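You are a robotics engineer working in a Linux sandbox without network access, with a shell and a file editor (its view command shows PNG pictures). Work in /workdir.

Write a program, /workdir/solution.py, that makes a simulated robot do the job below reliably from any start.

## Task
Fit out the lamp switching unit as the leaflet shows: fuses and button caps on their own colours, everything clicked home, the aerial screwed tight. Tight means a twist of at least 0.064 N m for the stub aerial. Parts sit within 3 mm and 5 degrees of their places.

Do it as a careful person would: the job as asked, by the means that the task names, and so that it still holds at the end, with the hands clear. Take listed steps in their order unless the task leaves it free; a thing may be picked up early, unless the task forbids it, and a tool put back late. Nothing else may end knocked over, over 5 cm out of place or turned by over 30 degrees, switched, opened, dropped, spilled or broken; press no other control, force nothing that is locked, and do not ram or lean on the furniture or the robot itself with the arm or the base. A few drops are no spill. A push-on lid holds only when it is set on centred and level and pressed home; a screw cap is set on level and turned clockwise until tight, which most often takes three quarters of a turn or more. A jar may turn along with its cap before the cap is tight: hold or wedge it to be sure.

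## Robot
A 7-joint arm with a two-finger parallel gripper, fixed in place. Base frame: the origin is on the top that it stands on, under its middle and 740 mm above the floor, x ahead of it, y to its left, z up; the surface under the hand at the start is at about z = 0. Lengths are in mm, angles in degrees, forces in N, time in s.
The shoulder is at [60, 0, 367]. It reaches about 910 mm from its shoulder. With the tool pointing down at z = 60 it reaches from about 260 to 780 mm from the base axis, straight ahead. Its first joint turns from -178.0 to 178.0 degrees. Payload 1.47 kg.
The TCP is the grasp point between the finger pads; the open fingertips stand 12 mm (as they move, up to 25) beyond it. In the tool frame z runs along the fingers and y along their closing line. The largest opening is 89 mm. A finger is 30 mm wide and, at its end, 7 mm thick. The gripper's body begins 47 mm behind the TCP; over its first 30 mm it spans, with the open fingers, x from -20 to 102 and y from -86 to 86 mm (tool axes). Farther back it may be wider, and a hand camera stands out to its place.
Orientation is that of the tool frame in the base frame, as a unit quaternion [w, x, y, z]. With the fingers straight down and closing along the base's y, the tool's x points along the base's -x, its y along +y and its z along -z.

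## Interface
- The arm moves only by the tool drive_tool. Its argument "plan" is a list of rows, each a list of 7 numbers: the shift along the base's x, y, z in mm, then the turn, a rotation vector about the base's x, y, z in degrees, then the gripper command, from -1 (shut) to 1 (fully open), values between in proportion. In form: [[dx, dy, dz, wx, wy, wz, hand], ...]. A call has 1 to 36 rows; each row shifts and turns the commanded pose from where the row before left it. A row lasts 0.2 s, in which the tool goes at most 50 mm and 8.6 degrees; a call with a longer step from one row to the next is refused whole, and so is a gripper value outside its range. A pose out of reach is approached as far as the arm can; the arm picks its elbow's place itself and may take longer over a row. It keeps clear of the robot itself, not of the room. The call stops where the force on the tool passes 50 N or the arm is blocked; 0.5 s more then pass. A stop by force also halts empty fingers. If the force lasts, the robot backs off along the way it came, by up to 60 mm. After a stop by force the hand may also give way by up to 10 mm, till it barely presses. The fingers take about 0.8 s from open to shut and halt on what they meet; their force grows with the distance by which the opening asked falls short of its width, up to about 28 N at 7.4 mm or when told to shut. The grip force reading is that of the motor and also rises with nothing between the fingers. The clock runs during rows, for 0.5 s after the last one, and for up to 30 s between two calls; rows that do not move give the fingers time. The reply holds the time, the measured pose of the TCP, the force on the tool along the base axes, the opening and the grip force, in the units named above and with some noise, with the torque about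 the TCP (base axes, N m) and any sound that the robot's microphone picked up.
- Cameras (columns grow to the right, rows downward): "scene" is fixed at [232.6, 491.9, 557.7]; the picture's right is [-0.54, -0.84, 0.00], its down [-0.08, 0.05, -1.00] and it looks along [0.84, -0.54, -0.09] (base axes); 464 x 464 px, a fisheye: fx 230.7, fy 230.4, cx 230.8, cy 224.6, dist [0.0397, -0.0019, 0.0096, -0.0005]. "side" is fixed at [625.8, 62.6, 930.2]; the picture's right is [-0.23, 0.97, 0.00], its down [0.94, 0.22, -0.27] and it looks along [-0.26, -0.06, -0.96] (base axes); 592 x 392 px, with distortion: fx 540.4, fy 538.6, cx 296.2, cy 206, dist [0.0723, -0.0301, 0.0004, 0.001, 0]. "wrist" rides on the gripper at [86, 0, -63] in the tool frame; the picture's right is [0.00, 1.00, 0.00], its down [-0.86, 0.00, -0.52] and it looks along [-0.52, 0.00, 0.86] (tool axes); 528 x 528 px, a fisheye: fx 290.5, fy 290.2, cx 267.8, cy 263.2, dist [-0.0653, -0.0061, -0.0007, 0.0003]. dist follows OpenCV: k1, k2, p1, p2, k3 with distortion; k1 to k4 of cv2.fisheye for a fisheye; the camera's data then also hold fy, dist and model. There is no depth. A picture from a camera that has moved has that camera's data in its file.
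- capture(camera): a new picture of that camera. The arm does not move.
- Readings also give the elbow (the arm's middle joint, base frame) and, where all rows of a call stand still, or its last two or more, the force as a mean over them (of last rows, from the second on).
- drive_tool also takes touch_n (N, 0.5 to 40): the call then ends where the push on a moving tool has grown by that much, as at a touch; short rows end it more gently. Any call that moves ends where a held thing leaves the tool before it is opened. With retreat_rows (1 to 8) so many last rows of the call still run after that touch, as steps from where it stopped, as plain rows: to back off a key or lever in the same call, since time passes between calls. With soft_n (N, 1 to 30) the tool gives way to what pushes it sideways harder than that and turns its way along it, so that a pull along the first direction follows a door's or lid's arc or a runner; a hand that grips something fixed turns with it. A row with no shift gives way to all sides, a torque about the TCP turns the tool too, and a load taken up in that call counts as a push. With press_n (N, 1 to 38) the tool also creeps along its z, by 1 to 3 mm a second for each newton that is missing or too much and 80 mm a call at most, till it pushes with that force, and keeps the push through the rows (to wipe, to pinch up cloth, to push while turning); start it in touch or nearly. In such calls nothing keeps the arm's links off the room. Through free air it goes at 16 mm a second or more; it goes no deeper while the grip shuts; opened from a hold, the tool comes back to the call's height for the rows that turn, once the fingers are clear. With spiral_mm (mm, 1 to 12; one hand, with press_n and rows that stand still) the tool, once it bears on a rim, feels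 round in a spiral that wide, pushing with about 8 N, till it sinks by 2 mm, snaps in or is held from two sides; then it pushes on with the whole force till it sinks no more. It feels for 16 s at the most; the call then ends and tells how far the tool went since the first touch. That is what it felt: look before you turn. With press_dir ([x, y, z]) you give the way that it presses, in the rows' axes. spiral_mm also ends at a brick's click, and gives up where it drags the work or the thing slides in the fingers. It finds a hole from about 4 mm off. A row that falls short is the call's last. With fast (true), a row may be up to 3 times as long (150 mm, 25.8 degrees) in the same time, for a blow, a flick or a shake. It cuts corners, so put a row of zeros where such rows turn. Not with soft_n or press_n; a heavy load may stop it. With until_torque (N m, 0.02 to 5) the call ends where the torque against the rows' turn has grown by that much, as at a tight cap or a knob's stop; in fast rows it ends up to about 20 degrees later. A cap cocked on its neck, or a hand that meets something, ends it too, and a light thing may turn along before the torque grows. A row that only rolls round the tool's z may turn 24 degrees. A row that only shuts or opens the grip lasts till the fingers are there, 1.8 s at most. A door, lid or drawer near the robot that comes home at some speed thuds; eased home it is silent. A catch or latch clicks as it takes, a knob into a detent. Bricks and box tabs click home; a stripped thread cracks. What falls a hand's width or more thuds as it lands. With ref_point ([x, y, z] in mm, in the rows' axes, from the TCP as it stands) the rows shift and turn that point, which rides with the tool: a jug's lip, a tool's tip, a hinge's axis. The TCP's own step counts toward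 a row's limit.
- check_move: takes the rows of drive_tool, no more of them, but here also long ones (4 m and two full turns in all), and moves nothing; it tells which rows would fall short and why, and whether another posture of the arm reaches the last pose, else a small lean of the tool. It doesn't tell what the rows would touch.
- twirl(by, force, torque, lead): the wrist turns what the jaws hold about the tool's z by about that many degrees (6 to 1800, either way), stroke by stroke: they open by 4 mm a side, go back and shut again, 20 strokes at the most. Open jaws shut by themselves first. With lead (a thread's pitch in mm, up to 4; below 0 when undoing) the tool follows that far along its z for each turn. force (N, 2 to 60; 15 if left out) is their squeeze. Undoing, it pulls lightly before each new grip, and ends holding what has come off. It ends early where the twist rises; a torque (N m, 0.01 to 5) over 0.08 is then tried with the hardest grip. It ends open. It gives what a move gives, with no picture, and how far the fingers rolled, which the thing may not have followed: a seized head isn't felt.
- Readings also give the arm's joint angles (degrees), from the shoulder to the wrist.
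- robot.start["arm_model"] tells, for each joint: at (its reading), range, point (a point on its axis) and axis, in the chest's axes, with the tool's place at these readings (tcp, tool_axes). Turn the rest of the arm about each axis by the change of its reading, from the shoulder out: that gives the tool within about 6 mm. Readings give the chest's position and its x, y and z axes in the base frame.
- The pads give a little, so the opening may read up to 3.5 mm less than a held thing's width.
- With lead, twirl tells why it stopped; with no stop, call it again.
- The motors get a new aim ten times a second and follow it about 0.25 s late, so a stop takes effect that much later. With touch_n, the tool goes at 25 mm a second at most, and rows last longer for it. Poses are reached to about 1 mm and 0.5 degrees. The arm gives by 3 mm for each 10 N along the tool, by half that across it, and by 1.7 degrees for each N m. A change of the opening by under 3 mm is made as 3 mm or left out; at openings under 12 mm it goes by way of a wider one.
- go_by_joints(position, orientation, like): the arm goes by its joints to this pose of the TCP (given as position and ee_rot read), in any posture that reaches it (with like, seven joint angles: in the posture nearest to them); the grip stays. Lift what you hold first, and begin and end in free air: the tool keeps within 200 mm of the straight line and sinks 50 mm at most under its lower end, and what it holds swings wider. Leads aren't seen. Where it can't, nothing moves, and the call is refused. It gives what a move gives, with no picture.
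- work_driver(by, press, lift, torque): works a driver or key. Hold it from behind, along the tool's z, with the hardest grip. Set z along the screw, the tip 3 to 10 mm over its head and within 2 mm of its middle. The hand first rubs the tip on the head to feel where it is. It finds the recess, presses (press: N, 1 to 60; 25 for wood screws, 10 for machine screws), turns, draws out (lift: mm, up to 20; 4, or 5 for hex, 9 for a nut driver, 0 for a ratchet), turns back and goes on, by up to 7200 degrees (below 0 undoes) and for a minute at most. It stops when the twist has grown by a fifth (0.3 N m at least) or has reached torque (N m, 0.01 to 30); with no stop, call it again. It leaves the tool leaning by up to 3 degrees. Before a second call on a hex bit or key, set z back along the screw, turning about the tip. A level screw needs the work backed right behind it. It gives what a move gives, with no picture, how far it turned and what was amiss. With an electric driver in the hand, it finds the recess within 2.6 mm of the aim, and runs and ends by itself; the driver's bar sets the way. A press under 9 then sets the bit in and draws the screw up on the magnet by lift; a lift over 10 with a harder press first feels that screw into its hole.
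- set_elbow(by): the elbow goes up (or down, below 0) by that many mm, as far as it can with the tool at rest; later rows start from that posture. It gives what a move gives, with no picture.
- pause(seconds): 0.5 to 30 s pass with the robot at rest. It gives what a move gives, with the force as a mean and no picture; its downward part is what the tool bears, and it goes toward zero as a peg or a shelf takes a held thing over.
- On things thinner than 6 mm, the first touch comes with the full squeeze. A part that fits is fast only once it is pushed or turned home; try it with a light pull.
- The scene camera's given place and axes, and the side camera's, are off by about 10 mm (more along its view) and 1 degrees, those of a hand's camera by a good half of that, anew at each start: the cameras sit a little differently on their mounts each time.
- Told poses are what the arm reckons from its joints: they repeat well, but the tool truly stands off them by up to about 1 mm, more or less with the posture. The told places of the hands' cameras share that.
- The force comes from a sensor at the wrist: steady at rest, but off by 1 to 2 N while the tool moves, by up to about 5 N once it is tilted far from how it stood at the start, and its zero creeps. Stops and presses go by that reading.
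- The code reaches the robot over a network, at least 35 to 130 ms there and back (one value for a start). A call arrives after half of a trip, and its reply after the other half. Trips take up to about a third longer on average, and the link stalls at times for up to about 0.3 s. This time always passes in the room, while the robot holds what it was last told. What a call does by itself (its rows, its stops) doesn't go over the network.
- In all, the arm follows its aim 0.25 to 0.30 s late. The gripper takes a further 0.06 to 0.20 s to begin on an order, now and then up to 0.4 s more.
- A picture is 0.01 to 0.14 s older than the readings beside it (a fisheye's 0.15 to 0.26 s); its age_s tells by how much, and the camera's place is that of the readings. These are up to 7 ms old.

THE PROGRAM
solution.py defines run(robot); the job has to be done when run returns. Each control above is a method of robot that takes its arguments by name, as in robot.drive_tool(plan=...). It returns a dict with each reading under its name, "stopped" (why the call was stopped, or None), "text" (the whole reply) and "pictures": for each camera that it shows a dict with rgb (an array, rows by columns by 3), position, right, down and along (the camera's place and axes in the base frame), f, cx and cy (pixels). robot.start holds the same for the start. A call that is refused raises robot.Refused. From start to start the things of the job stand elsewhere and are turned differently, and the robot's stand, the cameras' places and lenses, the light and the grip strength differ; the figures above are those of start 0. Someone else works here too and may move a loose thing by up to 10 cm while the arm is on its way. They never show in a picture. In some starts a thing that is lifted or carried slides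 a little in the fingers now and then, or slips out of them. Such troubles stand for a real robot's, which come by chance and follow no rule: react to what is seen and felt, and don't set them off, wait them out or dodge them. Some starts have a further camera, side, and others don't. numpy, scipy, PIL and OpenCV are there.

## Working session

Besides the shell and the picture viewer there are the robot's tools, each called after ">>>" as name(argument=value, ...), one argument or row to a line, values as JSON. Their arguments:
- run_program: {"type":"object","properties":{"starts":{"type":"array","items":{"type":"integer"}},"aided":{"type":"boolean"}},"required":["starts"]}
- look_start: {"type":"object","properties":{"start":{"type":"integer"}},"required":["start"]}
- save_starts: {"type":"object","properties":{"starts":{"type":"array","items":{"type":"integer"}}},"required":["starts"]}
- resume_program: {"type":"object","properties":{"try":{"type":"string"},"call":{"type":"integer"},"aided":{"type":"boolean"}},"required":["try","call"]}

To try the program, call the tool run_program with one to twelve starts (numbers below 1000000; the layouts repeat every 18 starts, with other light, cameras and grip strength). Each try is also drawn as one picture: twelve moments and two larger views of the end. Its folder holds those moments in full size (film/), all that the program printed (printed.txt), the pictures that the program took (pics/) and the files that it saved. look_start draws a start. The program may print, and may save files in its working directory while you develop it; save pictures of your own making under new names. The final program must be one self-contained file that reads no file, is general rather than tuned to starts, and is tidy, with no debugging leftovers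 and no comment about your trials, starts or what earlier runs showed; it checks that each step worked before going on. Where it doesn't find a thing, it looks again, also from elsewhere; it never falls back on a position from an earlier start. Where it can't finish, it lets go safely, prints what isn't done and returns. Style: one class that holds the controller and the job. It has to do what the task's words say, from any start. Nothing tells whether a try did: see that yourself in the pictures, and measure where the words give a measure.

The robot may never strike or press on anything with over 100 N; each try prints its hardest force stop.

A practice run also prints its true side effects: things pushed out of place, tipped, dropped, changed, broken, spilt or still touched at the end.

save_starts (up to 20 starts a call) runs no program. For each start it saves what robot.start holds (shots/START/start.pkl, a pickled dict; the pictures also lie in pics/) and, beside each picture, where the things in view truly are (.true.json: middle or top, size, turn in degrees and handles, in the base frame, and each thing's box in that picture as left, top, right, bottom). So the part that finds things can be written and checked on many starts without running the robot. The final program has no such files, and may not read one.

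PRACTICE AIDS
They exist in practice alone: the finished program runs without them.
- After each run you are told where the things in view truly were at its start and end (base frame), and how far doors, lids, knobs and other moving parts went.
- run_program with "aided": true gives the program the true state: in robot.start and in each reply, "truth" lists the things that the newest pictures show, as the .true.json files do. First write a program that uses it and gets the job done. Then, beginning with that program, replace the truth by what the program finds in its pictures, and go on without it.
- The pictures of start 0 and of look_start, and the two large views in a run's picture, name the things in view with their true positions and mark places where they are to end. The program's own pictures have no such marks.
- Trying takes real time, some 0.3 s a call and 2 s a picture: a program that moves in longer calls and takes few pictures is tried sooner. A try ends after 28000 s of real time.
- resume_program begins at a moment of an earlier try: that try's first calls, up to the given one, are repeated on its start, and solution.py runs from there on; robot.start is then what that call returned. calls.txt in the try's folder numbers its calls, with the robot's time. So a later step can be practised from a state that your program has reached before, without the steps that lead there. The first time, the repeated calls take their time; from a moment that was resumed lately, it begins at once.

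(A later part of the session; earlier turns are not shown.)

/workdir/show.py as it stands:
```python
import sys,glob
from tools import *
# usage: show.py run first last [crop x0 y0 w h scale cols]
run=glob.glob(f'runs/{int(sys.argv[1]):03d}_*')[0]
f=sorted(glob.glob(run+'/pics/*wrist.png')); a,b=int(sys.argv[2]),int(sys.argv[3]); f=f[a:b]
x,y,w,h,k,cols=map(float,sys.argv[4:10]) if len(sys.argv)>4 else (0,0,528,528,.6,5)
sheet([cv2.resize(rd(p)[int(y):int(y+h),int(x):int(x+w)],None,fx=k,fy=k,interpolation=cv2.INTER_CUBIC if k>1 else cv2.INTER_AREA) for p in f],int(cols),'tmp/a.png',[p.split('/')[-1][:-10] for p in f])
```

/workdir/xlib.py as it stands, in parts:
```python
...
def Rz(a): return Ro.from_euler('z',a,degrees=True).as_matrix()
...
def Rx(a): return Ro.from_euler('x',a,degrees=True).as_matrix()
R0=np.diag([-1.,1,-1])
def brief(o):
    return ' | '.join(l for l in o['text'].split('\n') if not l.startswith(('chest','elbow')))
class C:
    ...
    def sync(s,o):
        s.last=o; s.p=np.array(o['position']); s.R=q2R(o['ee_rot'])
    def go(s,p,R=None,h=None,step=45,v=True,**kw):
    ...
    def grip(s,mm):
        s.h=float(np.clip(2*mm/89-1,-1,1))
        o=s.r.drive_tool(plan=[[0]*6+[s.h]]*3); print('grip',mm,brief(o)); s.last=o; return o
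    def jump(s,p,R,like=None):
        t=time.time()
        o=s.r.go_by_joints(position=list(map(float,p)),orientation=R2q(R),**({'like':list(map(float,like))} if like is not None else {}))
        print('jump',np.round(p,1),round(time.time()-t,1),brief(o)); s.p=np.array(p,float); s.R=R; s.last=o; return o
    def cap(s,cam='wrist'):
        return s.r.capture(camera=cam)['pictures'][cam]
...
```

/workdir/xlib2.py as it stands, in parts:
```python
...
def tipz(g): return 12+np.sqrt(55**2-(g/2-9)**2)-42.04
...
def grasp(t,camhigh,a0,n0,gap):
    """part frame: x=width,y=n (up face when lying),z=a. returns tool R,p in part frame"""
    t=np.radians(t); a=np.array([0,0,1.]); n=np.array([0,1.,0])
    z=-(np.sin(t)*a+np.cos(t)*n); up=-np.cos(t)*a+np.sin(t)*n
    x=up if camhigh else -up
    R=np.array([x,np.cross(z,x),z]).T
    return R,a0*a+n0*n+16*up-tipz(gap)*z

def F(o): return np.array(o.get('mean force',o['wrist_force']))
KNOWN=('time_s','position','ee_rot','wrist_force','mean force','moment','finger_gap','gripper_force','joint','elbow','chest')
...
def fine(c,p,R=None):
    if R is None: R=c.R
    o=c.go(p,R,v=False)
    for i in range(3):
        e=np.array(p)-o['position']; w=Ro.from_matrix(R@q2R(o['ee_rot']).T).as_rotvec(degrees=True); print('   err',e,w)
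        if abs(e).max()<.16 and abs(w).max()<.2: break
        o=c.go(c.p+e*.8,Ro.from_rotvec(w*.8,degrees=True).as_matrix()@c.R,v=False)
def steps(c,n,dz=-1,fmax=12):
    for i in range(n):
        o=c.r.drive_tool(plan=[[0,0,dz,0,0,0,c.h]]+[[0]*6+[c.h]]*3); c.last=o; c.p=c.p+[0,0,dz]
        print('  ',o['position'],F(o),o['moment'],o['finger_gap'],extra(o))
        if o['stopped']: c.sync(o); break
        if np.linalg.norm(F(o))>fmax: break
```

>>> run_program(
  starts=[0,1,2,3,4,5,6,7,8,9,10,11],
  aided=true,
)

```text
start 0: the program ran to its end; ended at 5 s after 2 calls; force stops 0; side effects: none; picture: runs/015_start0/film.png
truly, at the start (base frame, mm): lamp switching unit middle [313.0, -137.0, 11.0], turned 47.0 degrees; relay middle [238.0, -36.0, 11.0], turned -134.0 degrees; relay middle [305.0, 128.0, 11.0], turned 77.0 degrees; relay middle [560.0, -147.0, 11.0], turned -13.0 degrees; purple fuse middle [510.0, -110.0, 3.0], turned -44.0 degrees; red fuse middle [564.0, -232.0, 3.0], turned 79.0 degrees; yellow fuse middle [504.0, -34.0, 3.0], turned 89.0 degrees; blue button cap middle [384.0, 74.0, 7.0], turned 19.0 degrees; white button cap middle [220.0, 73.0, 7.0], turned -3.0 degrees; orange button cap middle [248.0, 200.0, 7.0], turned -37.0 degrees; radio board middle [665.0, -149.0, 6.0], turned -42.0 degrees; stub aerial middle [502.0, -254.0, 6.0], turned -106.0 degrees; leaflet middle [649.0, 115.0, 133.0], turned -57.0 degrees
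truly, at the end (base frame, mm): lamp switching unit middle [313.0, -137.0, 11.0], turned 47.0 degrees; relay middle [238.0, -36.0, 11.0], turned -134.0 degrees; relay middle [305.0, 128.0, 11.0], turned 77.0 degrees; relay middle [560.0, -147.0, 11.0], turned -13.0 degrees; purple fuse middle [510.0, -110.0, 3.0], turned -44.0 degrees; red fuse middle [564.0, -232.0, 3.0], turned 79.0 degrees; yellow fuse middle [504.0, -34.0, 3.0], turned 89.0 degrees; blue button cap middle [384.0, 74.0, 7.0], turned 19.0 degrees; white button cap middle [220.0, 73.0, 7.0], turned -3.0 degrees; orange button cap middle [248.0, 200.0, 7.0], turned -37.0 degrees; radio board middle [665.0, -149.0, 6.0], turned -42.0 degrees; stub aerial middle [502.0, -254.0, 6.0], turned -106.0 degrees; leaflet middle [649.0, 115.0, 133.0], turned -57.0 degrees
0.0 20.7 | 0.0 20.6 | [-0.0, 0.1, 367.0] ['scene', 'wrist', 'side']

start 1: the program ran to its end; ended at 5 s after 2 calls; force stops 0; side effects: none; picture: runs/015_start1/film.png
truly, at the start (base frame, mm): lamp switching unit middle [550.0, 65.0, 11.0], turned 0.0 degrees; relay middle [344.0, 25.0, 11.0], turned -98.0 degrees; relay middle [346.0, 93.0, 11.0], turned 166.0 degrees; relay middle [260.0, -65.0, 11.0], turned -159.0 degrees; purple fuse middle [771.0, -35.0, 3.0], turned -155.0 degrees; red fuse middle [570.0, 171.0, 3.0], turned -91.0 degrees; yellow fuse middle [783.0, -222.0, 3.0], turned -170.0 degrees; blue button cap middle [515.0, -82.0, 7.0], turned -30.0 degrees; white button cap middle [690.0, -46.0, 7.0], turned 143.0 degrees; orange button cap middle [425.0, -140.0, 7.0], turned 115.0 degrees; radio board middle [748.0, 165.0, 6.0], turned 5.0 degrees; stub aerial middle [847.0, 147.0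, 6.0], turned -172.0 degrees
truly, at the end (base frame, mm): lamp switching unit middle [550.0, 65.0, 11.0], turned 0.0 degrees; relay middle [344.0, 25.0, 11.0], turned -98.0 degrees; relay middle [346.0, 93.0, 11.0], turned 166.0 degrees; relay middle [260.0, -65.0, 11.0], turned -159.0 degrees; purple fuse middle [771.0, -35.0, 3.0], turned -155.0 degrees; red fuse middle [570.0, 171.0, 3.0], turned -91.0 degrees; yellow fuse middle [783.0, -222.0, 3.0], turned -170.0 degrees; blue button cap middle [515.0, -82.0, 7.0], turned -30.0 degrees; white button cap middle [690.0, -46.0, 7.0], turned 143.0 degrees; orange button cap middle [425.0, -140.0, 7.0], turned 115.0 degrees; radio board middle [748.0, 165.0, 6.0], turned 5.0 degrees; stub aerial middle [847.0, 147.0, 6.0], turned -172.0 degrees
0.0 22.1 | 0.0 23.1 | [-0.0, -0.1, 367.0] ['scene', 'wrist', 'side']

start 2: the program ran to its end; ended at 5 s after 2 calls; force stops 0; side effects: none; picture: runs/015_start2/film.png
truly, at the start (base frame, mm): lamp switching unit middle [352.0, -267.0, 11.0], turned -130.0 degrees; relay middle [354.0, 97.0, 11.0], turned -40.0 degrees; relay middle [274.0, -98.0, 11.0], turned -170.0 degrees; relay middle [219.0, -4.0, 11.0], turned 35.0 degrees; purple fuse middle [510.0, -366.0, 3.0], turned 26.0 degrees; red fuse middle [484.0, -305.0, 3.0], turned 18.0 degrees; yellow fuse middle [696.0, -337.0, 3.0], turned 80.0 degrees; blue button cap middle [160.0, -145.0, 7.0], turned 170.0 degrees; white button cap middle [295.0, 18.0, 7.0], turned 59.0 degrees; orange button cap middle [343.0, -19.0, 7.0], turned -120.0 degrees; radio board middle [516.0, -482.0, 6.0], turned -84.0 degrees; stub aerial middle [572.0, -304.0, 6.0], turned 152.0 degrees
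truly, at the end (base frame, mm): lamp switching unit middle [352.0, -267.0, 11.0], turned -130.0 degrees; relay middle [354.0, 97.0, 11.0], turned -40.0 degrees; relay middle [274.0, -98.0, 11.0], turned -170.0 degrees; relay middle [219.0, -4.0, 11.0], turned 35.0 degrees; purple fuse middle [510.0, -366.0, 3.0], turned 26.0 degrees; red fuse middle [484.0, -305.0, 3.0], turned 18.0 degrees; yellow fuse middle [696.0, -337.0, 3.0], turned 80.0 degrees; blue button cap middle [160.0, -145.0, 7.0], turned 170.0 degrees; white button cap middle [295.0, 18.0, 7.0], turned 59.0 degrees; orange button cap middle [343.0, -19.0, 7.0], turned -120.0 degrees; radio board middle [516.0, -482.0, 6.0], turned -84.0 degrees; stub aerial middle [572.0, -304.0, 6.0], turned 152.0 degrees
0.0 18.5 | 0.0 18.9 | [0.1, -0.2, 367.0] ['scene', 'wrist', 'side']

start 3: the program ran to its end; ended at 5 s after 2 calls; force stops 0; side effects: none; picture: runs/015_start3/film.png
truly, at the start (base frame, mm): lamp switching unit middle [437.0, -227.0, 11.0], turned -48.0 degrees; relay middle [117.0, -167.0, 11.0], turned -58.0 degrees; relay middle [214.0, -14.0, 11.0], turned -133.0 degrees; relay middle [213.0, -180.0, 11.0], turned -15.0 degrees; purple fuse middle [707.0, -506.0, 3.0], turned 104.0 degrees; red fuse middle [648.0, -331.0, 3.0], turned -62.0 degrees; yellow fuse middle [475.0, -453.0, 3.0], turned 58.0 degrees; blue button cap middle [337.0, 57.0, 7.0], turned 153.0 degrees; white button cap middle [282.0, -261.0, 7.0], turned 69.0 degrees; orange button cap middle [280.0, -44.0, 7.0], turned -72.0 degrees; radio board middle [487.0, -587.0, 6.0], turned 5.0 degrees; stub aerial middle [607.0, -359.0, 6.0], turned -32.0 degrees; leaflet middle [653.0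, -112.0, 133.0], turned -43.0 degrees
truly, at the end (base frame, mm): lamp switching unit middle [437.0, -227.0, 11.0], turned -48.0 degrees; relay middle [117.0, -167.0, 11.0], turned -58.0 degrees; relay middle [214.0, -14.0, 11.0], turned -133.0 degrees; relay middle [213.0, -180.0, 11.0], turned -15.0 degrees; purple fuse middle [707.0, -506.0, 3.0], turned 104.0 degrees; red fuse middle [648.0, -331.0, 3.0], turned -62.0 degrees; yellow fuse middle [475.0, -453.0, 3.0], turned 58.0 degrees; blue button cap middle [337.0, 57.0, 7.0], turned 153.0 degrees; white button cap middle [282.0, -261.0, 7.0], turned 69.0 degrees; orange button cap middle [280.0, -44.0, 7.0], turned -72.0 degrees; radio board middle [487.0, -587.0, 6.0], turned 5.0 degrees; stub aerial middle [607.0, -359.0, 6.0], turned -32.0 degrees; leaflet middle [653.0, -112.0, 133.0], turned -43.0 degrees
0.0 20.5 | 0.0 21.1 | [0.1, 0.0, 366.9] ['scene', 'wrist', 'side']

start 4: the program ran to its end; ended at 5 s after 2 calls; force stops 0; side effects: none; picture: runs/015_start4/film.png
truly, at the start (base frame, mm): lamp switching unit middle [275.0, -316.0, 11.0], turned -136.0 degrees; relay middle [351.0, -27.0, 11.0], turned -30.0 degrees; relay middle [389.0, -175.0, 11.0], turned -126.0 degrees; relay middle [330.0, 130.0, 11.0], turned -69.0 degrees; purple fuse middle [547.0, -501.0, 3.0], turned -142.0 degrees; red fuse middle [460.0, -159.0, 3.0], turned 5.0 degrees; yellow fuse middle [334.0, -436.0, 3.0], turned -88.0 degrees; blue button cap middle [309.0, -66.0, 7.0], turned -143.0 degrees; white button cap middle [218.0, -12.0, 7.0], turned -72.0 degrees; orange button cap middle [199.0, -137.0, 7.0], turned 84.0 degrees; radio board middle [559.0, -594.0, 6.0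], turned 107.0 degrees; stub aerial middle [426.0, -373.0, 6.0], turned -171.0 degrees
truly, at the end (base frame, mm): lamp switching unit middle [275.0, -316.0, 11.0], turned -136.0 degrees; relay middle [351.0, -27.0, 11.0], turned -30.0 degrees; relay middle [389.0, -175.0, 11.0], turned -126.0 degrees; relay middle [330.0, 130.0, 11.0], turned -69.0 degrees; purple fuse middle [547.0, -501.0, 3.0], turned -142.0 degrees; red fuse middle [460.0, -159.0, 3.0], turned 5.0 degrees; yellow fuse middle [334.0, -436.0, 3.0], turned -88.0 degrees; blue button cap middle [309.0, -66.0, 7.0], turned -143.0 degrees; white button cap middle [218.0, -12.0, 7.0], turned -72.0 degrees; orange button cap middle [199.0, -137.0, 7.0], turned 84.0 degrees; radio board middle [559.0, -594.0, 6.0], turned 107.0 degrees; stub aerial middle [426.0, -373.0, 6.0], turned -171.0 degrees
0.0 20.2 | 0.0 19.8 | [0.1, 0.1, 367.2] ['scene', 'wrist', 'side']

start 5: the program ran to its end; ended at 5 s after 2 calls; force stops 0; side effects: none; picture: runs/015_start5/film.png
truly, at the start (base frame, mm): lamp switching unit middle [235.0, -391.0, 11.0], turned -90.0 degrees; relay middle [276.0, -215.0, 11.0], turned 9.0 degrees; relay middle [186.0, 6.0, 11.0], turned -116.0 degrees; relay middle [17.0, -352.0, 11.0], turned -87.0 degrees; purple fuse middle [126.0, -645.0, 3.0], turned 136.0 degrees; red fuse middle [248.0, -684.0, 5.0], turned 26.0 degrees; yellow fuse middle [73.0, -466.0, 3.0], turned -144.0 degrees; blue button cap middle [75.0, -302.0, 7.0], turned -6.0 degrees; white button cap middle [99.0, -372.0, 7.0], turned -23.0 degrees; orange button cap middle [195.0, -111.0, 7.0], turned -173.0 degrees; radio board middle [152.0, -580.0, 6.0], turned 146.0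 degrees; stub aerial middle [147.0, -712.0, 6.0], turned 104.0 degrees
truly, at the end (base frame, mm): lamp switching unit middle [235.0, -391.0, 11.0], turned -90.0 degrees; relay middle [276.0, -215.0, 11.0], turned 9.0 degrees; relay middle [186.0, 6.0, 11.0], turned -116.0 degrees; relay middle [17.0, -352.0, 11.0], turned -87.0 degrees; purple fuse middle [126.0, -645.0, 3.0], turned 136.0 degrees; red fuse middle [248.0, -684.0, 5.0], turned 26.0 degrees; yellow fuse middle [73.0, -466.0, 3.0], turned -144.0 degrees; blue button cap middle [75.0, -302.0, 7.0], turned -6.0 degrees; white button cap middle [99.0, -372.0, 7.0], turned -23.0 degrees; orange button cap middle [195.0, -111.0, 7.0], turned -173.0 degrees; radio board middle [152.0, -580.0, 6.0], turned 146.0 degrees; stub aerial middle [147.0, -712.0, 6.0], turned 104.0 degrees
0.0 22.4 | 0.0 22.1 | [0.0, -0.0, 367.0] ['scene', 'wrist', 'side']

start 6: the program ran to its end; ended at 5 s after 2 calls; force stops 0; side effects: none; picture: runs/015_start6/film.png
truly, at the start (base frame, mm): lamp switching unit middle [366.0, -435.0, 11.0], turned 136.0 degrees; relay middle [268.0, -189.0, 11.0], turned 166.0 degrees; relay middle [547.0, -306.0, 11.0], turned -35.0 degrees; relay middle [323.0, -115.0, 11.0], turned -24.0 degrees; purple fuse middle [508.0, -605.0, 3.0], turned -144.0 degrees; red fuse middle [786.0, -304.0, 3.0], turned -74.0 degrees; yellow fuse middle [526.0, -177.0, 3.0], turned 18.0 degrees; blue button cap middle [416.0, -211.0, 7.0], turned 121.0 degrees; white button cap middle [401.0, -13.0, 7.0], turned 2.0 degrees; orange button cap middle [501.0, -216.0, 7.0], turned -111.0 degrees; radio board middle [649.0, -333.0, 6.0], turned -109.0 degrees; stub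 aerial middle [615.0, -441.0, 6.0], turned -49.0 degrees; leaflet middle [668.0, -61.0, 133.0], turned -44.0 degrees
truly, at the end (base frame, mm): lamp switching unit middle [366.0, -435.0, 11.0], turned 136.0 degrees; relay middle [268.0, -189.0, 11.0], turned 166.0 degrees; relay middle [547.0, -306.0, 11.0], turned -35.0 degrees; relay middle [323.0, -115.0, 11.0], turned -24.0 degrees; purple fuse middle [508.0, -605.0, 3.0], turned -144.0 degrees; red fuse middle [786.0, -304.0, 3.0], turned -74.0 degrees; yellow fuse middle [526.0, -177.0, 3.0], turned 18.0 degrees; blue button cap middle [416.0, -211.0, 7.0], turned 121.0 degrees; white button cap middle [401.0, -13.0, 7.0], turned 2.0 degrees; orange button cap middle [501.0, -216.0, 7.0], turned -111.0 degrees; radio board middle [649.0, -333.0, 6.0], turned -109.0 degrees; stub aerial middle [615.0, -441.0, 6.0], turned -49.0 degrees; leaflet middle [668.0, -61.0, 133.0], turned -44.0 degrees
0.0 22.4 | 0.0 22.7 | [0.0, -0.0, 367.2] ['scene', 'wrist', 'side']

start 7: the program ran to its end; ended at 6 s after 2 calls; force stops 0; side effects: none; picture: runs/015_start7/film.png
truly, at the start (base frame, mm): lamp switching unit middle [442.0, -335.0, 11.0], turned 44.0 degrees; relay middle [317.0, -279.0, 11.0], turned -55.0 degrees; relay middle [203.0, 13.0, 11.0], turned -98.0 degrees; relay middle [260.0, -199.0, 11.0], turned 168.0 degrees; purple fuse middle [638.0, -542.0, 3.0], turned -180.0 degrees; red fuse middle [725.0, -441.0, 5.0], turned 79.0 degrees; yellow fuse middle [692.0, -328.0, 3.0], turned 99.0 degrees; blue button cap middle [417.0, -152.0, 7.0], turned -118.0 degrees; white button cap middle [534.0, 33.0, 7.0], turned 39.0 degrees; orange button cap middle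 [332.0, -76.0, 7.0], turned 9.0 degrees; radio board middle [656.0, -300.0, 6.0], turned -47.0 degrees; stub aerial middle [732.0, -379.0, 6.0], turned -27.0 degrees
truly, at the end (base frame, mm): lamp switching unit middle [442.0, -335.0, 11.0], turned 44.0 degrees; relay middle [317.0, -279.0, 11.0], turned -55.0 degrees; relay middle [203.0, 13.0, 11.0], turned -98.0 degrees; relay middle [260.0, -199.0, 11.0], turned 168.0 degrees; purple fuse middle [638.0, -542.0, 3.0], turned -180.0 degrees; red fuse middle [725.0, -441.0, 5.0], turned 79.0 degrees; yellow fuse middle [692.0, -328.0, 3.0], turned 99.0 degrees; blue button cap middle [417.0, -152.0, 7.0], turned -118.0 degrees; white button cap middle [534.0, 33.0, 7.0], turned 39.0 degrees; orange button cap middle [332.0, -76.0, 7.0], turned 9.0 degrees; radio board middle [656.0, -300.0, 6.0], turned -47.0 degrees; stub aerial middle [732.0, -379.0, 6.0], turned -27.0 degrees
0.0 22.7 | 0.0 22.9 | [0.1, 0.1, 367.0] ['scene', 'wrist', 'side']

start 8: the program ran to its end; ended at 5 s after 2 calls; force stops 0; side effects: none; picture: runs/015_start8/film.png
truly, at the start (base frame, mm): lamp switching unit middle [428.0, -272.0, 11.0], turned -46.0 degrees; relay middle [256.0, -63.0, 11.0], turned -68.0 degrees; relay middle [239.0, 2.0, 11.0], turned -1.0 degrees; relay middle [274.0, -137.0, 11.0], turned 138.0 degrees; purple fuse middle [490.0, -471.0, 3.0], turned -90.0 degrees; red fuse middle [527.0, -209.0, 3.0], turned -180.0 degrees; yellow fuse middle [520.0, -650.0, 3.0], turned 173.0 degrees; blue button cap middle [330.0, -72.0, 7.0], turned 56.0 degrees; white button cap middle [177.0, -216.0, 7.0], turned 68.0 degrees; orange button cap middle [220.0, -162.0, 7.0],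 turned 29.0 degrees; radio board middle [542.0, -529.0, 6.0], turned -136.0 degrees; stub aerial middle [682.0, -369.0, 6.0], turned 117.0 degrees; leaflet middle [643.0, -126.0, 133.0], turned -48.0 degrees
truly, at the end (base frame, mm): lamp switching unit middle [428.0, -272.0, 11.0], turned -46.0 degrees; relay middle [256.0, -63.0, 11.0], turned -68.0 degrees; relay middle [239.0, 2.0, 11.0], turned -1.0 degrees; relay middle [274.0, -137.0, 11.0], turned 138.0 degrees; purple fuse middle [490.0, -471.0, 3.0], turned -90.0 degrees; red fuse middle [527.0, -209.0, 3.0], turned -180.0 degrees; yellow fuse middle [520.0, -650.0, 3.0], turned 173.0 degrees; blue button cap middle [330.0, -72.0, 7.0], turned 56.0 degrees; white button cap middle [177.0, -216.0, 7.0], turned 68.0 degrees; orange button cap middle [220.0, -162.0, 7.0], turned 29.0 degrees; radio board middle [542.0, -529.0, 6.0], turned -136.0 degrees; stub aerial middle [682.0, -369.0, 6.0], turned 117.0 degrees; leaflet middle [643.0, -126.0, 133.0], turned -48.0 degrees
0.0 21.8 | 0.0 21.1 | [0.1, -0.1, 367.0] ['scene', 'wrist', 'side']

start 9: the program ran to its end; ended at 5 s after 2 calls; force stops 0; side effects: none; picture: runs/015_start9/film.png
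truly, at the start (base frame, mm): lamp switching unit middle [529.0, -240.0, 11.0], turned -45.0 degrees; relay middle [471.0, -44.0, 11.0], turned -151.0 degrees; relay middle [417.0, -89.0, 11.0], turned -35.0 degrees; relay middle [274.0, -21.0, 11.0], turned -5.0 degrees; purple fuse middle [499.0, -484.0, 3.0], turned 5.0 degrees; red fuse middle [711.0, -408.0, 6.0], turned 11.0 degrees; yellow fuse middle [621.0, -140.0, 3.0], turned -53.0 degrees; blue button cap middle [312.0, -131.0, 7.0], turned -141.0 degrees; white button cap middle [406.0, -346.0, 7.0], turned -4.0 degrees; orange button cap middle [282.0, 69.0, 7.0], turned -148.0 degrees; radio board middle [576.0, -552.0, 6.0], turned -97.0 degrees; stub aerial middle [784.0, -352.0, 6.0], turned -70.0 degrees
truly, at the end (base frame, mm): lamp switching unit middle [529.0, -240.0, 11.0], turned -45.0 degrees; relay middle [471.0, -44.0, 11.0], turned -151.0 degrees; relay middle [417.0, -89.0, 11.0], turned -35.0 degrees; relay middle [274.0, -21.0, 11.0], turned -5.0 degrees; purple fuse middle [499.0, -484.0, 3.0], turned 5.0 degrees; red fuse middle [711.0, -408.0, 6.0], turned 11.0 degrees; yellow fuse middle [621.0, -140.0, 3.0], turned -53.0 degrees; blue button cap middle [312.0, -131.0, 7.0], turned -141.0 degrees; white button cap middle [406.0, -346.0, 7.0], turned -4.0 degrees; orange button cap middle [282.0, 69.0, 7.0], turned -148.0 degrees; radio board middle [576.0, -552.0, 6.0], turned -97.0 degrees; stub aerial middle [784.0, -352.0, 6.0], turned -70.0 degrees
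0.0 22.9 | 0.0 23.0 | [-0.0, 0.1, 366.9] ['scene', 'wrist', 'side']

start 10: the program ran to its end; ended at 5 s after 2 calls; force stops 0; side effects: none; picture: runs/015_start10/film.png
truly, at the start (base frame, mm): lamp switching unit middle [470.0, -166.0, 11.0], turned -45.0 degrees; relay middle [217.0, 100.0, 11.0], turned -27.0 degrees; relay middle [390.0, 51.0, 11.0], turned -151.0 degrees; relay middle [314.0, 75.0, 11.0], turned 139.0 degrees; purple fuse middle [493.0, -340.0, 3.0], turned -137.0 degrees; red fuse middle [643.0, -177.0, 3.0], turned 64.0 degrees; yellow fuse middle [734.0, -269.0, 3.0], turned 20.0 degrees; blue button cap middle [332.0, -47.0, 7.0], turned 41.0 degrees; white button cap middle [267.0, -66.0, 7.0], turned 127.0 degrees; orange button cap middle [304.0, -153.0, 7.0], turned -125.0 degrees; radio board middle [555.0, -470.0, 6.0], turned 89.0 degrees; stub aerial middle [654.0, -272.0, 6.0], turned -157.0 degrees
truly, at the end (base frame, mm): lamp switching unit middle [470.0, -166.0, 11.0], turned -45.0 degrees; relay middle [217.0, 100.0, 11.0], turned -27.0 degrees; relay middle [390.0, 51.0, 11.0], turned -151.0 degrees; relay middle [314.0, 75.0, 11.0], turned 139.0 degrees; purple fuse middle [493.0, -340.0, 3.0], turned -137.0 degrees; red fuse middle [643.0, -177.0, 3.0], turned 64.0 degrees; yellow fuse middle [734.0, -269.0, 3.0], turned 20.0 degrees; blue button cap middle [332.0, -47.0, 7.0], turned 41.0 degrees; white button cap middle [267.0, -66.0, 7.0], turned 127.0 degrees; orange button cap middle [304.0, -153.0, 7.0], turned -125.0 degrees; radio board middle [555.0, -470.0, 6.0], turned 89.0 degrees; stub aerial middle [654.0, -272.0, 6.0], turned -157.0 degrees
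0.0 23.1 | 0.0 22.9 | [0.1, 0.1, 367.0] ['scene', 'wrist', 'side']

start 11: the program ran to its end; ended at 5 s after 2 calls; force stops 0; side effects: none; picture: runs/015_start11/film.png
truly, at the start (base frame, mm): lamp switching unit middle [371.0, -153.0, 11.0], turned 46.0 degrees; relay middle [294.0, -47.0, 11.0], turned -58.0 degrees; relay middle [316.0, 14.0, 11.0], turned 29.0 degrees; relay middle [526.0, -46.0, 11.0], turned 77.0 degrees; purple fuse middle [600.0, -255.0, 3.0], turned 169.0 degrees; red fuse middle [762.0, -192.0, 3.0], turned -52.0 degrees; yellow fuse middle [491.0, -225.0, 3.0], turned -55.0 degrees; blue button cap middle [598.0, -120.0, 7.0], turned 40.0 degrees; white button cap middle [569.0, -158.0, 7.0], turned -89.0 degrees; orange button cap middle [305.0, 179.0, 7.0], turned 93.0 degrees; radio board middle [556.0, -431.0, 6.0], turned 23.0 degrees; stub aerial middle [518.0, -301.0, 6.0], turned -80.0 degrees; leaflet middle [600.0, 109.0, 133.0], turned -44.0 degrees
truly, at the end (base frame, mm): lamp switching unit middle [371.0, -153.0, 11.0], turned 46.0 degrees; relay middle [294.0, -47.0, 11.0], turned -58.0 degrees; relay middle [316.0, 14.0, 11.0], turned 29.0 degrees; relay middle [526.0, -46.0, 11.0], turned 77.0 degrees; purple fuse middle [600.0, -255.0, 3.0], turned 169.0 degrees; red fuse middle [762.0, -192.0, 3.0], turned -52.0 degrees; yellow fuse middle [491.0, -225.0, 3.0], turned -55.0 degrees; blue button cap middle [598.0, -120.0, 7.0], turned 40.0 degrees; white button cap middle [569.0, -158.0, 7.0], turned -89.0 degrees; orange button cap middle [305.0, 179.0, 7.0], turned 93.0 degrees; radio board middle [556.0, -431.0, 6.0], turned 23.0 degrees; stub aerial middle [518.0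, -301.0, 6.0], turned -80.0 degrees; leaflet middle [600.0, 109.0, 133.0], turned -44.0 degrees
0.0 22.7 | 0.0 22.5 | [0.2, 0.1, 367.0] ['scene', 'wrist', 'side']
```

```bash
cd /workdir; for d in $(ls -d runs/* | tail -12); do echo $d $(cat $d/printed.txt); done
```

```text
runs/015_start0 0.0 20.7 | 0.0 20.6 | [-0.0, 0.1, 367.0] ['scene', 'wrist', 'side']
runs/015_start1 0.0 22.1 | 0.0 23.1 | [-0.0, -0.1, 367.0] ['scene', 'wrist', 'side']
runs/015_start10 0.0 23.1 | 0.0 22.9 | [0.1, 0.1, 367.0] ['scene', 'wrist', 'side']
runs/015_start11 0.0 22.7 | 0.0 22.5 | [0.2, 0.1, 367.0] ['scene', 'wrist', 'side']
runs/015_start2 0.0 18.5 | 0.0 18.9 | [0.1, -0.2, 367.0] ['scene', 'wrist', 'side']
runs/015_start3 0.0 20.5 | 0.0 21.1 | [0.1, 0.0, 366.9] ['scene', 'wrist', 'side']
runs/015_start4 0.0 20.2 | 0.0 19.8 | [0.1, 0.1, 367.2] ['scene', 'wrist', 'side']
runs/015_start5 0.0 22.4 | 0.0 22.1 | [0.0, -0.0, 367.0] ['scene', 'wrist', 'side']
runs/015_start6 0.0 22.4 | 0.0 22.7 | [0.0, -0.0, 367.2] ['scene', 'wrist', 'side']
runs/015_start7 0.0 22.7 | 0.0 22.9 | [0.1, 0.1, 367.0] ['scene', 'wrist', 'side']
runs/015_start8 0.0 21.8 | 0.0 21.1 | [0.1, -0.1, 367.0] ['scene', 'wrist', 'side']
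runs/015_start9 0.0 22.9 | 0.0 23.0 | [-0.0, 0.1, 366.9] ['scene', 'wrist', 'side']
```

```bash
cd /workdir
cat > x1.py <<'EOF'
def extra(o): return [l for l in o['text'].split('\n') if not l.startswith(KNOWN+('joints allow',))]
def run(robot):
    c=C(robot); c.h=-1
    U=np.array([313.25,-136.65,0]); RU=Rz(47.54)
    o=robot.drive_tool(plan=[[0,0,6.5,0,0,0,-1]]+[[0]*6+[-1]]*2); c.sync(o); print(F(o))
    o=robot.drive_tool(plan=[[0]*6+[0]]*2); c.h=0
    c.go(c.p+[0,0,100],v=False); c.grip(54)
    Rp=Rz(-41.98); pp=np.array([665.32,-148.44,0])
    Rg=R0; pg=np.array([0,0,tipz(40)+3.5])
    R=Rp@Rg; p=pp+Rp@pg
    c.jump(p+[0,0,120],R); c.go(p+[0,0,40],v=False); c.cap(); c.go(p,R,v=False); c.cap(); c.grip(0); c.go(p+[0,0,120],v=False); c.cap()
    Rp=RU; pp=U+RU@[88,-25,8]
    R=Rp@Rg; p=pp+Rp@pg; print('home',p)
    c.jump(p+[0,0,100],R); c.go(p+[0,0,25],R,v=False); c.cap(); fine(c,p+[0,0,9],R); c.cap()
    steps(c,18,fmax=20); c.cap()
    c.go(c.p+[0,0,5],v=False); c.grip(50); c.go(c.p+[0,0,100],v=False); c.cap(); c.grip(30)
    Rp=Rz(-16.07)@Rx(94); pp=np.array([502.2,-253.82,5.3])-Rp@[0,0,27]
    Rg,pg=grasp(53,True,19,-4.5,12)
    R=Rp@Rg; p=pp+Rp@pg
    c.jump(p+[0,0,120],R); c.go(p+[0,0,40],v=False); c.cap(); c.go(p,R,v=False); c.cap(); c.grip(0); c.go(p+[0,0,120],v=False); c.cap()
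    Rp=RU@Rz(180); pp=U+RU@[88,45,21.5]
    R=Rp@Rg; p=pp+Rp@pg; print('touch',p)
    c.jump(p+[0,0,100],R); c.go(p+[0,0,20],R,v=False); c.cap(); fine(c,p+[0,0,3],R); c.cap()
    steps(c,14,fmax=6); c.cap()
EOF
cat xlib.py xlib2.py x1.py > solution.py
```

```text
(no output)
```

>>> resume_program(
  try="014_start0",
  call=164,
  aided=true,
)

```text
start 0: the program ran to its end; ended at 307 s after 68 calls; force stops 0; side effects: sw aerial is still touched; picture: runs/016_start0/film.png
truly, at the start (base frame, mm): lamp switching unit middle [313.0, -137.0, 11.0], turned 47.0 degrees; relay middle [238.0, -36.0, 11.0], turned -134.0 degrees; relay middle [305.0, 128.0, 11.0], turned 77.0 degrees; relay middle [560.0, -147.0, 11.0], turned -13.0 degrees; purple fuse middle [510.0, -110.0, 3.0], turned -44.0 degrees; red fuse middle [564.0, -232.0, 3.0], turned 79.0 degrees; yellow fuse middle [504.0, -34.0, 3.0], turned 89.0 degrees; blue button cap middle [384.0, 74.0, 7.0], turned 19.0 degrees; white button cap middle [220.0, 73.0, 7.0], turned -3.0 degrees; orange button cap middle [248.0, 200.0, 7.0], turned -37.0 degrees; radio board middle [665.0, -149.0, 6.0], turned -42.0 degrees; stub aerial middle [502.0, -254.0, 6.0], turned -106.0 degrees; leaflet middle [649.0, 115.0, 133.0], turned -57.0 degrees
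truly, at the end (base frame, mm): lamp switching unit middle [313.0, -137.0, 11.0], turned 47.0 degrees; relay middle [238.0, -36.0, 11.0], turned -134.0 degrees; relay middle [305.0, 128.0, 11.0], turned 77.0 degrees; relay middle [234.0, -176.0, 25.0], turned -133.0 degrees; purple fuse middle [283.0, -208.0, 11.0], turned -22.0 degrees; red fuse middle [564.0, -232.0, 3.0], turned 79.0 degrees; yellow fuse middle [504.0, -34.0, 3.0], turned 89.0 degrees; blue button cap middle [384.0, 74.0, 7.0], turned 19.0 degrees; white button cap middle [220.0, 73.0, 7.0], turned -3.0 degrees; orange button cap middle [248.0, 200.0, 7.0], turned -37.0 degrees; radio board middle [392.0, -90.0, 14.0], turned 47.0 degrees; stub aerial middle [340.0, -42.0, 44.0], turned -41.0 degrees; leaflet middle [649.0, 115.0, 133.0], turned -57.0 degrees
truly, parts that move: bench meter range knob turns from 0 (shut) to 180 (open) degrees: 0 at the start, 0 to 0 on the way, 0 at the end
 35.5] [-5.73  0.95 20.62] [0.13, 0.22, -0.05] 40.0 []
grip 50 time_s: 267.8 | position: [390.8, -89.0, 35.4] | ee_rot: [0.001, -0.405, 0.914, 0.001] | wrist_force: [-0.2, 0.1, 0.3] | mean force: [-0.1, -0.08, 0.42] | moment: [-0.01, -0.04, 0.01] | finger_gap: 49.5 | gripper_force: 0.0 | joint angles: [-17.2, 22.6, 1.2, 152.7, -3.9, 4.6, 119.9] | joints allow a turn about the tool's z of: [110.0, -350.0]
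grip 30 time_s: 271.1 | position: [390.7, -88.4, 133.3] | ee_rot: [0.001, -0.405, 0.914, 0.001] | wrist_force: [-0.1, 0.1, 0.1] | mean force: [-0.33, 0.08, 0.05] | moment: [0.0, -0.02, 0.01] | finger_gap: 29.7 | gripper_force: 0.0 | joint angles: [-18.7, 0.2, 3.6, 155.3, 0.3, 24.3, 116.9] | joints allow a turn about the tool's z of: [50.0, -290.0]
jump [ 501.1 -257.5  148.3] 5.2 time_s: 276.7 | position: [501.4, -257.0, 149.1] | ee_rot: [-0.287, 0.703, 0.528, 0.38] | wrist_force: [-0.1, 0.2, 0.0] | moment: [-0.02, -0.02, -0.02] | finger_gap: 29.7 | gripper_force: 0.1 | joint angles: [-80.8, 55.4, 41.2, 92.6, 15.5, 73.0, -127.1]
grip 0 time_s: 281.1 | position: [501.3, -257.7, 28.4] | ee_rot: [-0.287, 0.703, 0.528, 0.38] | wrist_force: [-0.2, 0.2, -0.1] | mean force: [-0.19, 0.12, -0.05] | moment: [0.0, -0.04, -0.03] | finger_gap: 12.8 | gripper_force: 27.4 | joint angles: [-75.7, 70.4, 35.6, 84.6, 11.7, 67.4, -132.2] | joints allow a turn about the tool's z of: [330.0, -70.0]
touch [356.61 -57.05  50.74]
jump [356.6 -57.  150.7] 6.6 time_s: 287.1 | position: [356.9, -56.9, 150.8] | ee_rot: [-0.115, 0.884, -0.344, -0.295] | wrist_force: [-0.4, 0.0, -0.1] | moment: [0.01, -0.06, -0.01] | finger_gap: 12.8 | gripper_force: 27.7 | joint angles: [-79.2, 27.3, 59.4, 133.1, -8.1, 67.1, 32.5]
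   err [-0.09 -0.25 -0.46] [ 0.01  0.09 -0.03]
   err [ 0.01 -0.35  0.34] [-0.09  0.13  0.01]
   err [ 0.11 -0.35  0.34] [-0.09  0.13  0.01]
   [356.9, -58.0, 53.2] [-0.29  0.15 -0.07] [-0.02, -0.04, 0.01] 12.8 []
   [356.7, -58.0, 52.1] [-0.26  0.19 -0.05] [-0.02, -0.06, 0.0] 12.8 []
   [356.6, -57.6, 51.1] [-0.63  0.5   0.27] [0.0, -0.02, 0.01] 12.8 []
   [356.7, -57.3, 50.7] [-0.9   0.87  2.66] [0.05, 0.01, -0.01] 12.8 []
   [356.2, -57.0, 50.0] [-0.91  1.3   3.32] [0.07, 0.01, -0.01] 12.8 []
   [356.4, -57.0, 47.7] [-1.84  2.03  0.2 ] [0.04, 0.0, 0.0] 12.8 []
   [356.7, -56.8, 47.0] [-1.69  1.93 -1.25] [0.01, -0.05, -0.01] 12.8 []
   [356.7, -56.9, 46.9] [-2.05  3.43  3.88] [0.07, 0.02, -0.01] 12.8 []
   [356.8, -56.9, 46.9] [-2.87  3.41  7.35] [0.11, 0.07, -0.01] 12.8 []
```

```bash
cd /workdir; python show.py 16 1 20 115 100 300 280 1.0 5; tail -1 runs/016_start0/calls.txt; head -24 runs/016_start0/printed.txt | cut -c1-220
```

```text
232 306.6 s capture
[-1.22  0.39  5.11]
grip 54 time_s: 218.4 | position: [249.1, -188.7, 144.1] | ee_rot: [-0.118, 0.881, -0.341, -0.307] | wrist_force: [-0.3, 0.0, 0.0] | mean force: [-0.21, 0.02, 0.03] | moment: [-0.01, -0.05, -0.01] | finger_gap: 53.9 | gr
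jump [ 665.3 -148.4  147.3] 3.9 time_s: 222.8 | position: [664.9, -149.5, 146.4] | ee_rot: [0.001, 0.358, 0.934, 0.0] | wrist_force: [-0.4, -0.1, 0.0] | moment: [0.02, -0.08, 0.01] | finger_gap: 53.9 | gripper_force: 0.1
grip 0 time_s: 228.0 | position: [665.3, -148.3, 27.6] | ee_rot: [0.001, 0.359, 0.933, 0.0] | wrist_force: [-0.3, 0.1, 0.3] | mean force: [-0.42, -0.04, 0.24] | moment: [-0.01, -0.06, 0.0] | finger_gap: 40.0 | gripper_fo
home [391.1  -88.6   35.35]
jump [391.1 -88.6 135.3] 8.4 time_s: 235.4 | position: [390.9, -88.9, 135.5] | ee_rot: [0.002, -0.404, 0.915, 0.0] | wrist_force: [-0.2, 0.0, -0.1] | moment: [0.01, -0.04, 0.01] | finger_gap: 40.0 | gripper_force: 27.4 |
   err [-0.4  -0.2   0.05] [-0.09  0.21 -0.26]
   err [ 0.4   0.6  -0.25] [ 0.41 -0.07  0.25]
   err [-0.5  -0.2  -0.05] [-0.37 -0.29  0.25]
   [391.5, -88.2, 43.3] [-0.2  -0.03 -0.02] [0.01, -0.04, 0.01] 40.0 []
   [391.5, -88.1, 42.3] [-0.2   0.01  0.04] [-0.01, -0.05, 0.01] 40.0 []
   [391.3, -88.3, 41.8] [-0.82 -0.15  1.73] [-0.01, 0.0, 0.02] 40.0 []
   [391.3, -88.3, 41.8] [-1.13 -0.18  3.23] [0.03, 0.03, 0.02] 40.0 []
   [391.0, -88.7, 40.2] [-1.73 -0.06  3.39] [-0.01, -0.06, 0.0] 40.0 []
   [391.0, -88.8, 40.1] [-2.7   0.11  6.29] [0.0, -0.08, 0.0] 40.0 []
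   [390.9, -88.9, 37.2] [-0.9  -0.26  1.36] [0.01, -0.04, 0.01] 40.0 []
   [391.0, -89.0, 37.0] [-0.89 -0.16  2.69] [0.0, -0.03, 0.01] 40.0 []
   [391.0, -89.0, 37.0] [-0.65 -0.28  2.91] [0.01, -0.06, 0.0] 40.0 []
   [391.1, -89.0, 37.0] [-1.81  0.17  6.39] [0.02, -0.01, -0.02] 40.0 []
   [391.0, -89.0, 36.9] [-1.49 -0.27  8.38] [0.01, -0.02, -0.02] 40.0 []
   [391.1, -89.0, 36.9] [-3.52  0.76 12.09] [0.04, 0.05, -0.04] 40.0 []
   [391.1, -89.0, 36.8] [-3.24  0.28 14.12] [0.01, 0.02, -0.04] 40.0 []
   [391.1, -89.0, 36.8] [-4.05  0.58 16.93] [0.0, 0.05, -0.06] 40.0 []
   [390.9, -89.0, 35.6] [-4.21  0.43 17.95] [0.08, 0.2, -0.03] 40.0 ['heard: snap']
```

View /workdir/tmp/a.png

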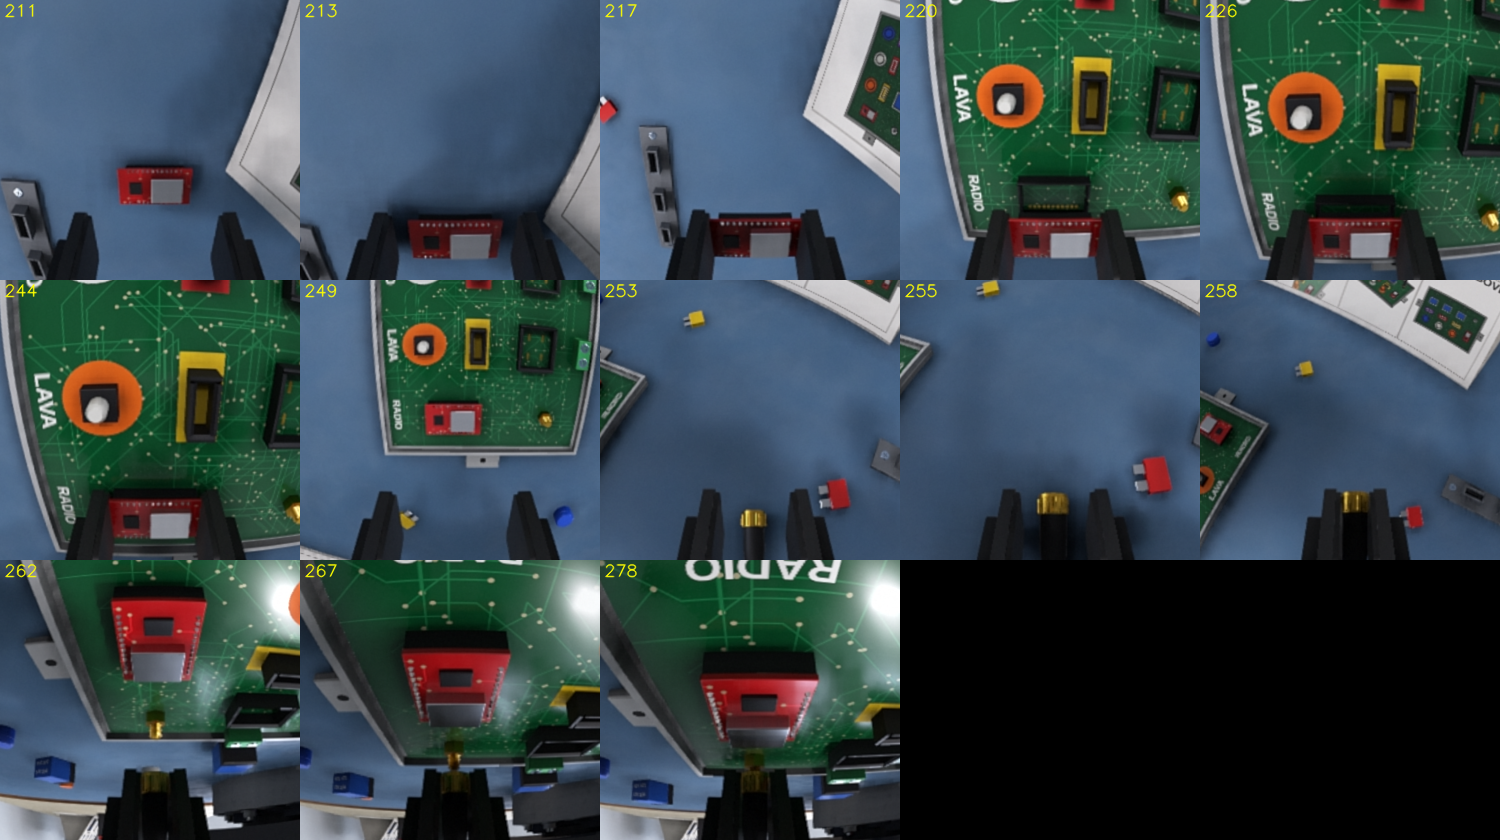

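```bash
cd /workdir
cat > x1.py <<'EOF'
def extra(o): return [l for l in o['text'].split('\n') if not l.startswith(KNOWN+('joints allow',))]
def run(robot):
    c=C(robot); c.h=-1
    U=np.array([313.25,-136.65,0]); RU=Rz(47.54)
    o=robot.drive_tool(plan=[[0,0,1.5,0,0,0,-1]]+[[0]*6+[-1]]*2); c.sync(o); print(F(o))
    c.grip(26); c.cap(); c.go(c.p+[0,0,80],v=False); c.cap()
    pp=U+RU@[88,45,17.6]; R=Rz(137.54)@R0; p=pp+[0,0,12+tipz(12)]
    c.go(p+[0,0,70],R,v=False); c.cap(); c.go(p,v=False); c.cap()
    for i in range(3):
        t=time.time()
        o=robot.twirl(by=720,force=28,torque=0.075,lead=0.7); print(time.time()-t,o['text']); c.cap()
        if o['stopped']: break
EOF
cat xlib.py xlib2.py x1.py > solution.py
```

```text
(no output)
```

>>> resume_program(
  try="016_start0",
  call=232,
  aided=true,
)

```text
start 0: the program ran to its end; ended at 317 s after 11 calls; force stops 0; side effects: none; picture: runs/017_start0/film.png
truly, at the start (base frame, mm): lamp switching unit middle [313.0, -137.0, 11.0], turned 47.0 degrees; relay middle [238.0, -36.0, 11.0], turned -134.0 degrees; relay middle [305.0, 128.0, 11.0], turned 77.0 degrees; relay middle [560.0, -147.0, 11.0], turned -13.0 degrees; purple fuse middle [510.0, -110.0, 3.0], turned -44.0 degrees; red fuse middle [564.0, -232.0, 3.0], turned 79.0 degrees; yellow fuse middle [504.0, -34.0, 3.0], turned 89.0 degrees; blue button cap middle [384.0, 74.0, 7.0], turned 19.0 degrees; white button cap middle [220.0, 73.0, 7.0], turned -3.0 degrees; orange button cap middle [248.0, 200.0, 7.0], turned -37.0 degrees; radio board middle [665.0, -149.0, 6.0], turned -42.0 degrees; stub aerial middle [502.0, -254.0, 6.0], turned -106.0 degrees; leaflet middle [649.0, 115.0, 133.0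], turned -57.0 degrees
truly, at the end (base frame, mm): lamp switching unit middle [313.0, -137.0, 11.0], turned 47.0 degrees; relay middle [238.0, -36.0, 11.0], turned -134.0 degrees; relay middle [305.0, 128.0, 11.0], turned 77.0 degrees; relay middle [234.0, -176.0, 25.0], turned -133.0 degrees; purple fuse middle [283.0, -208.0, 11.0], turned -22.0 degrees; red fuse middle [564.0, -232.0, 3.0], turned 79.0 degrees; yellow fuse middle [504.0, -34.0, 3.0], turned 89.0 degrees; blue button cap middle [384.0, 74.0, 7.0], turned 19.0 degrees; white button cap middle [220.0, 73.0, 7.0], turned -3.0 degrees; orange button cap middle [248.0, 200.0, 7.0], turned -37.0 degrees; radio board middle [392.0, -90.0, 14.0], turned 47.0 degrees; stub aerial middle [340.0, -42.0, 44.0], turned -41.0 degrees; leaflet middle [649.0, 115.0, 133.0], turned -57.0 degrees
[-1.63  3.41  1.21]
grip 26 time_s: 309.2 | position: [356.9, -57.8, 46.8] | ee_rot: [-0.112, 0.883, -0.344, -0.298] | wrist_force: [-0.2, 0.0, 0.1] | mean force: [-0.58, 0.67, 0.17] | moment: [0.0, -0.04, -0.01] | finger_gap: 25.5 | gripper_force: 0.0 | joint angles: [-66.9, 43.6, 43.7, 130.4, -20.6, 55.4, 37.8] | joints allow a turn about the tool's z of: [200.0, -240.0]
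2.0137157440185547 time_s: 316.6
position: [338.0, -44.4, 107.9]
ee_rot: [0.002, 0.932, -0.362, -0.002]
wrist_force: [-0.3, 0.0, -0.1]
mean force: [-0.32, -0.1, 0.05]
moment: [0.01, -0.04, 0.01]
finger_gap: 0.0
gripper_force: 22.7
joint angles: [-77.5, -8.8, 75.9, 165.8, 27.4, 18.6, 14.5]
elbow: [102.9, 43.0, 659.0]
chest position: [-0.0, 0.1, 367.0]
chest axes: [[1.0, 0.0, 0.0], [0.0, 1.0, 0.0], [0.0, 0.0, 1.0]]
stops so far: 1
fingers rolled: 0.0
strokes: 0
stopped: the jaws are shut, and hold nothing
```

```bash
cd /workdir; python show.py 17 1 20 115 100 300 280 1.0 5; tail -12 runs/017_start0/calls.txt
```

```text
232 306.6 s capture
233 307.8 s drive_tool
234 309.2 s drive_tool
235 309.3 s capture
236 310.7 s drive_tool
237 310.8 s capture
238 312.9 s drive_tool
239 312.9 s capture
240 314.1 s drive_tool
241 314.2 s capture
242 316.6 s twirl
243 316.7 s capture
```

View /workdir/tmp/a.png

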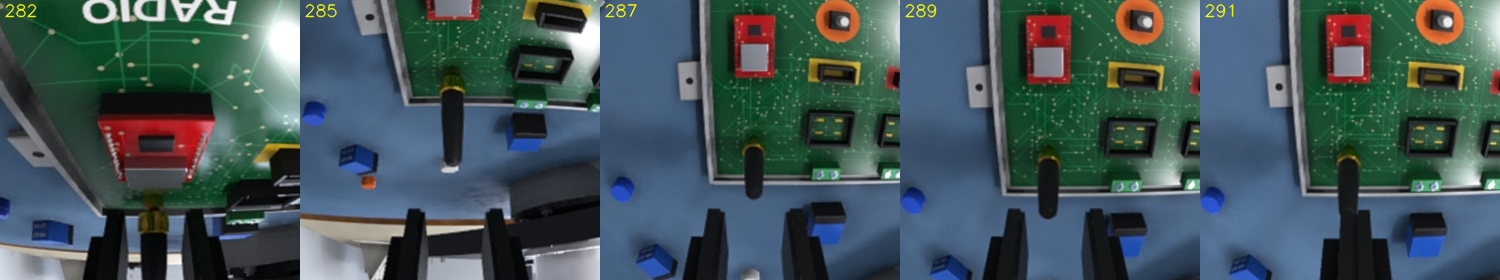

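```bash
cd /workdir; cat > x1.py <<'EOF'
def extra(o): return [l for l in o['text'].split('\n') if not l.startswith(KNOWN+('joints allow',))]
def run(robot):
    c=C(robot); c.h=2*26/89-1
    U=np.array([313.25,-136.65,0]); RU=Rz(47.54)
    o=robot.drive_tool(plan=[[0]*6+[c.h]]*2); c.sync(o); print(o['joint angles'])
    pp=U+RU@[88,45,17.6]; R=Rz(137.54)@R0; p=pp+[0,0,12+tipz(12)]
    print(robot.check_move(plan=[[0,0,-70,0,0,0,c.h]])['text'])
    R=Rz(173)@R0
    c.jump(p+[0,0,70],R,like=[-7,0,0,155,0,25,0]); c.go(p); c.cap()
    for i in range(3):
        t=time.time()
        o=robot.twirl(by=720,force=28,torque=0.075,lead=0.7); print(time.time()-t,brief(o)); c.cap()
        if o['stopped']: break
EOF
cat xlib.py xlib2.py x1.py > solution.py
```

```text
(no output)
```

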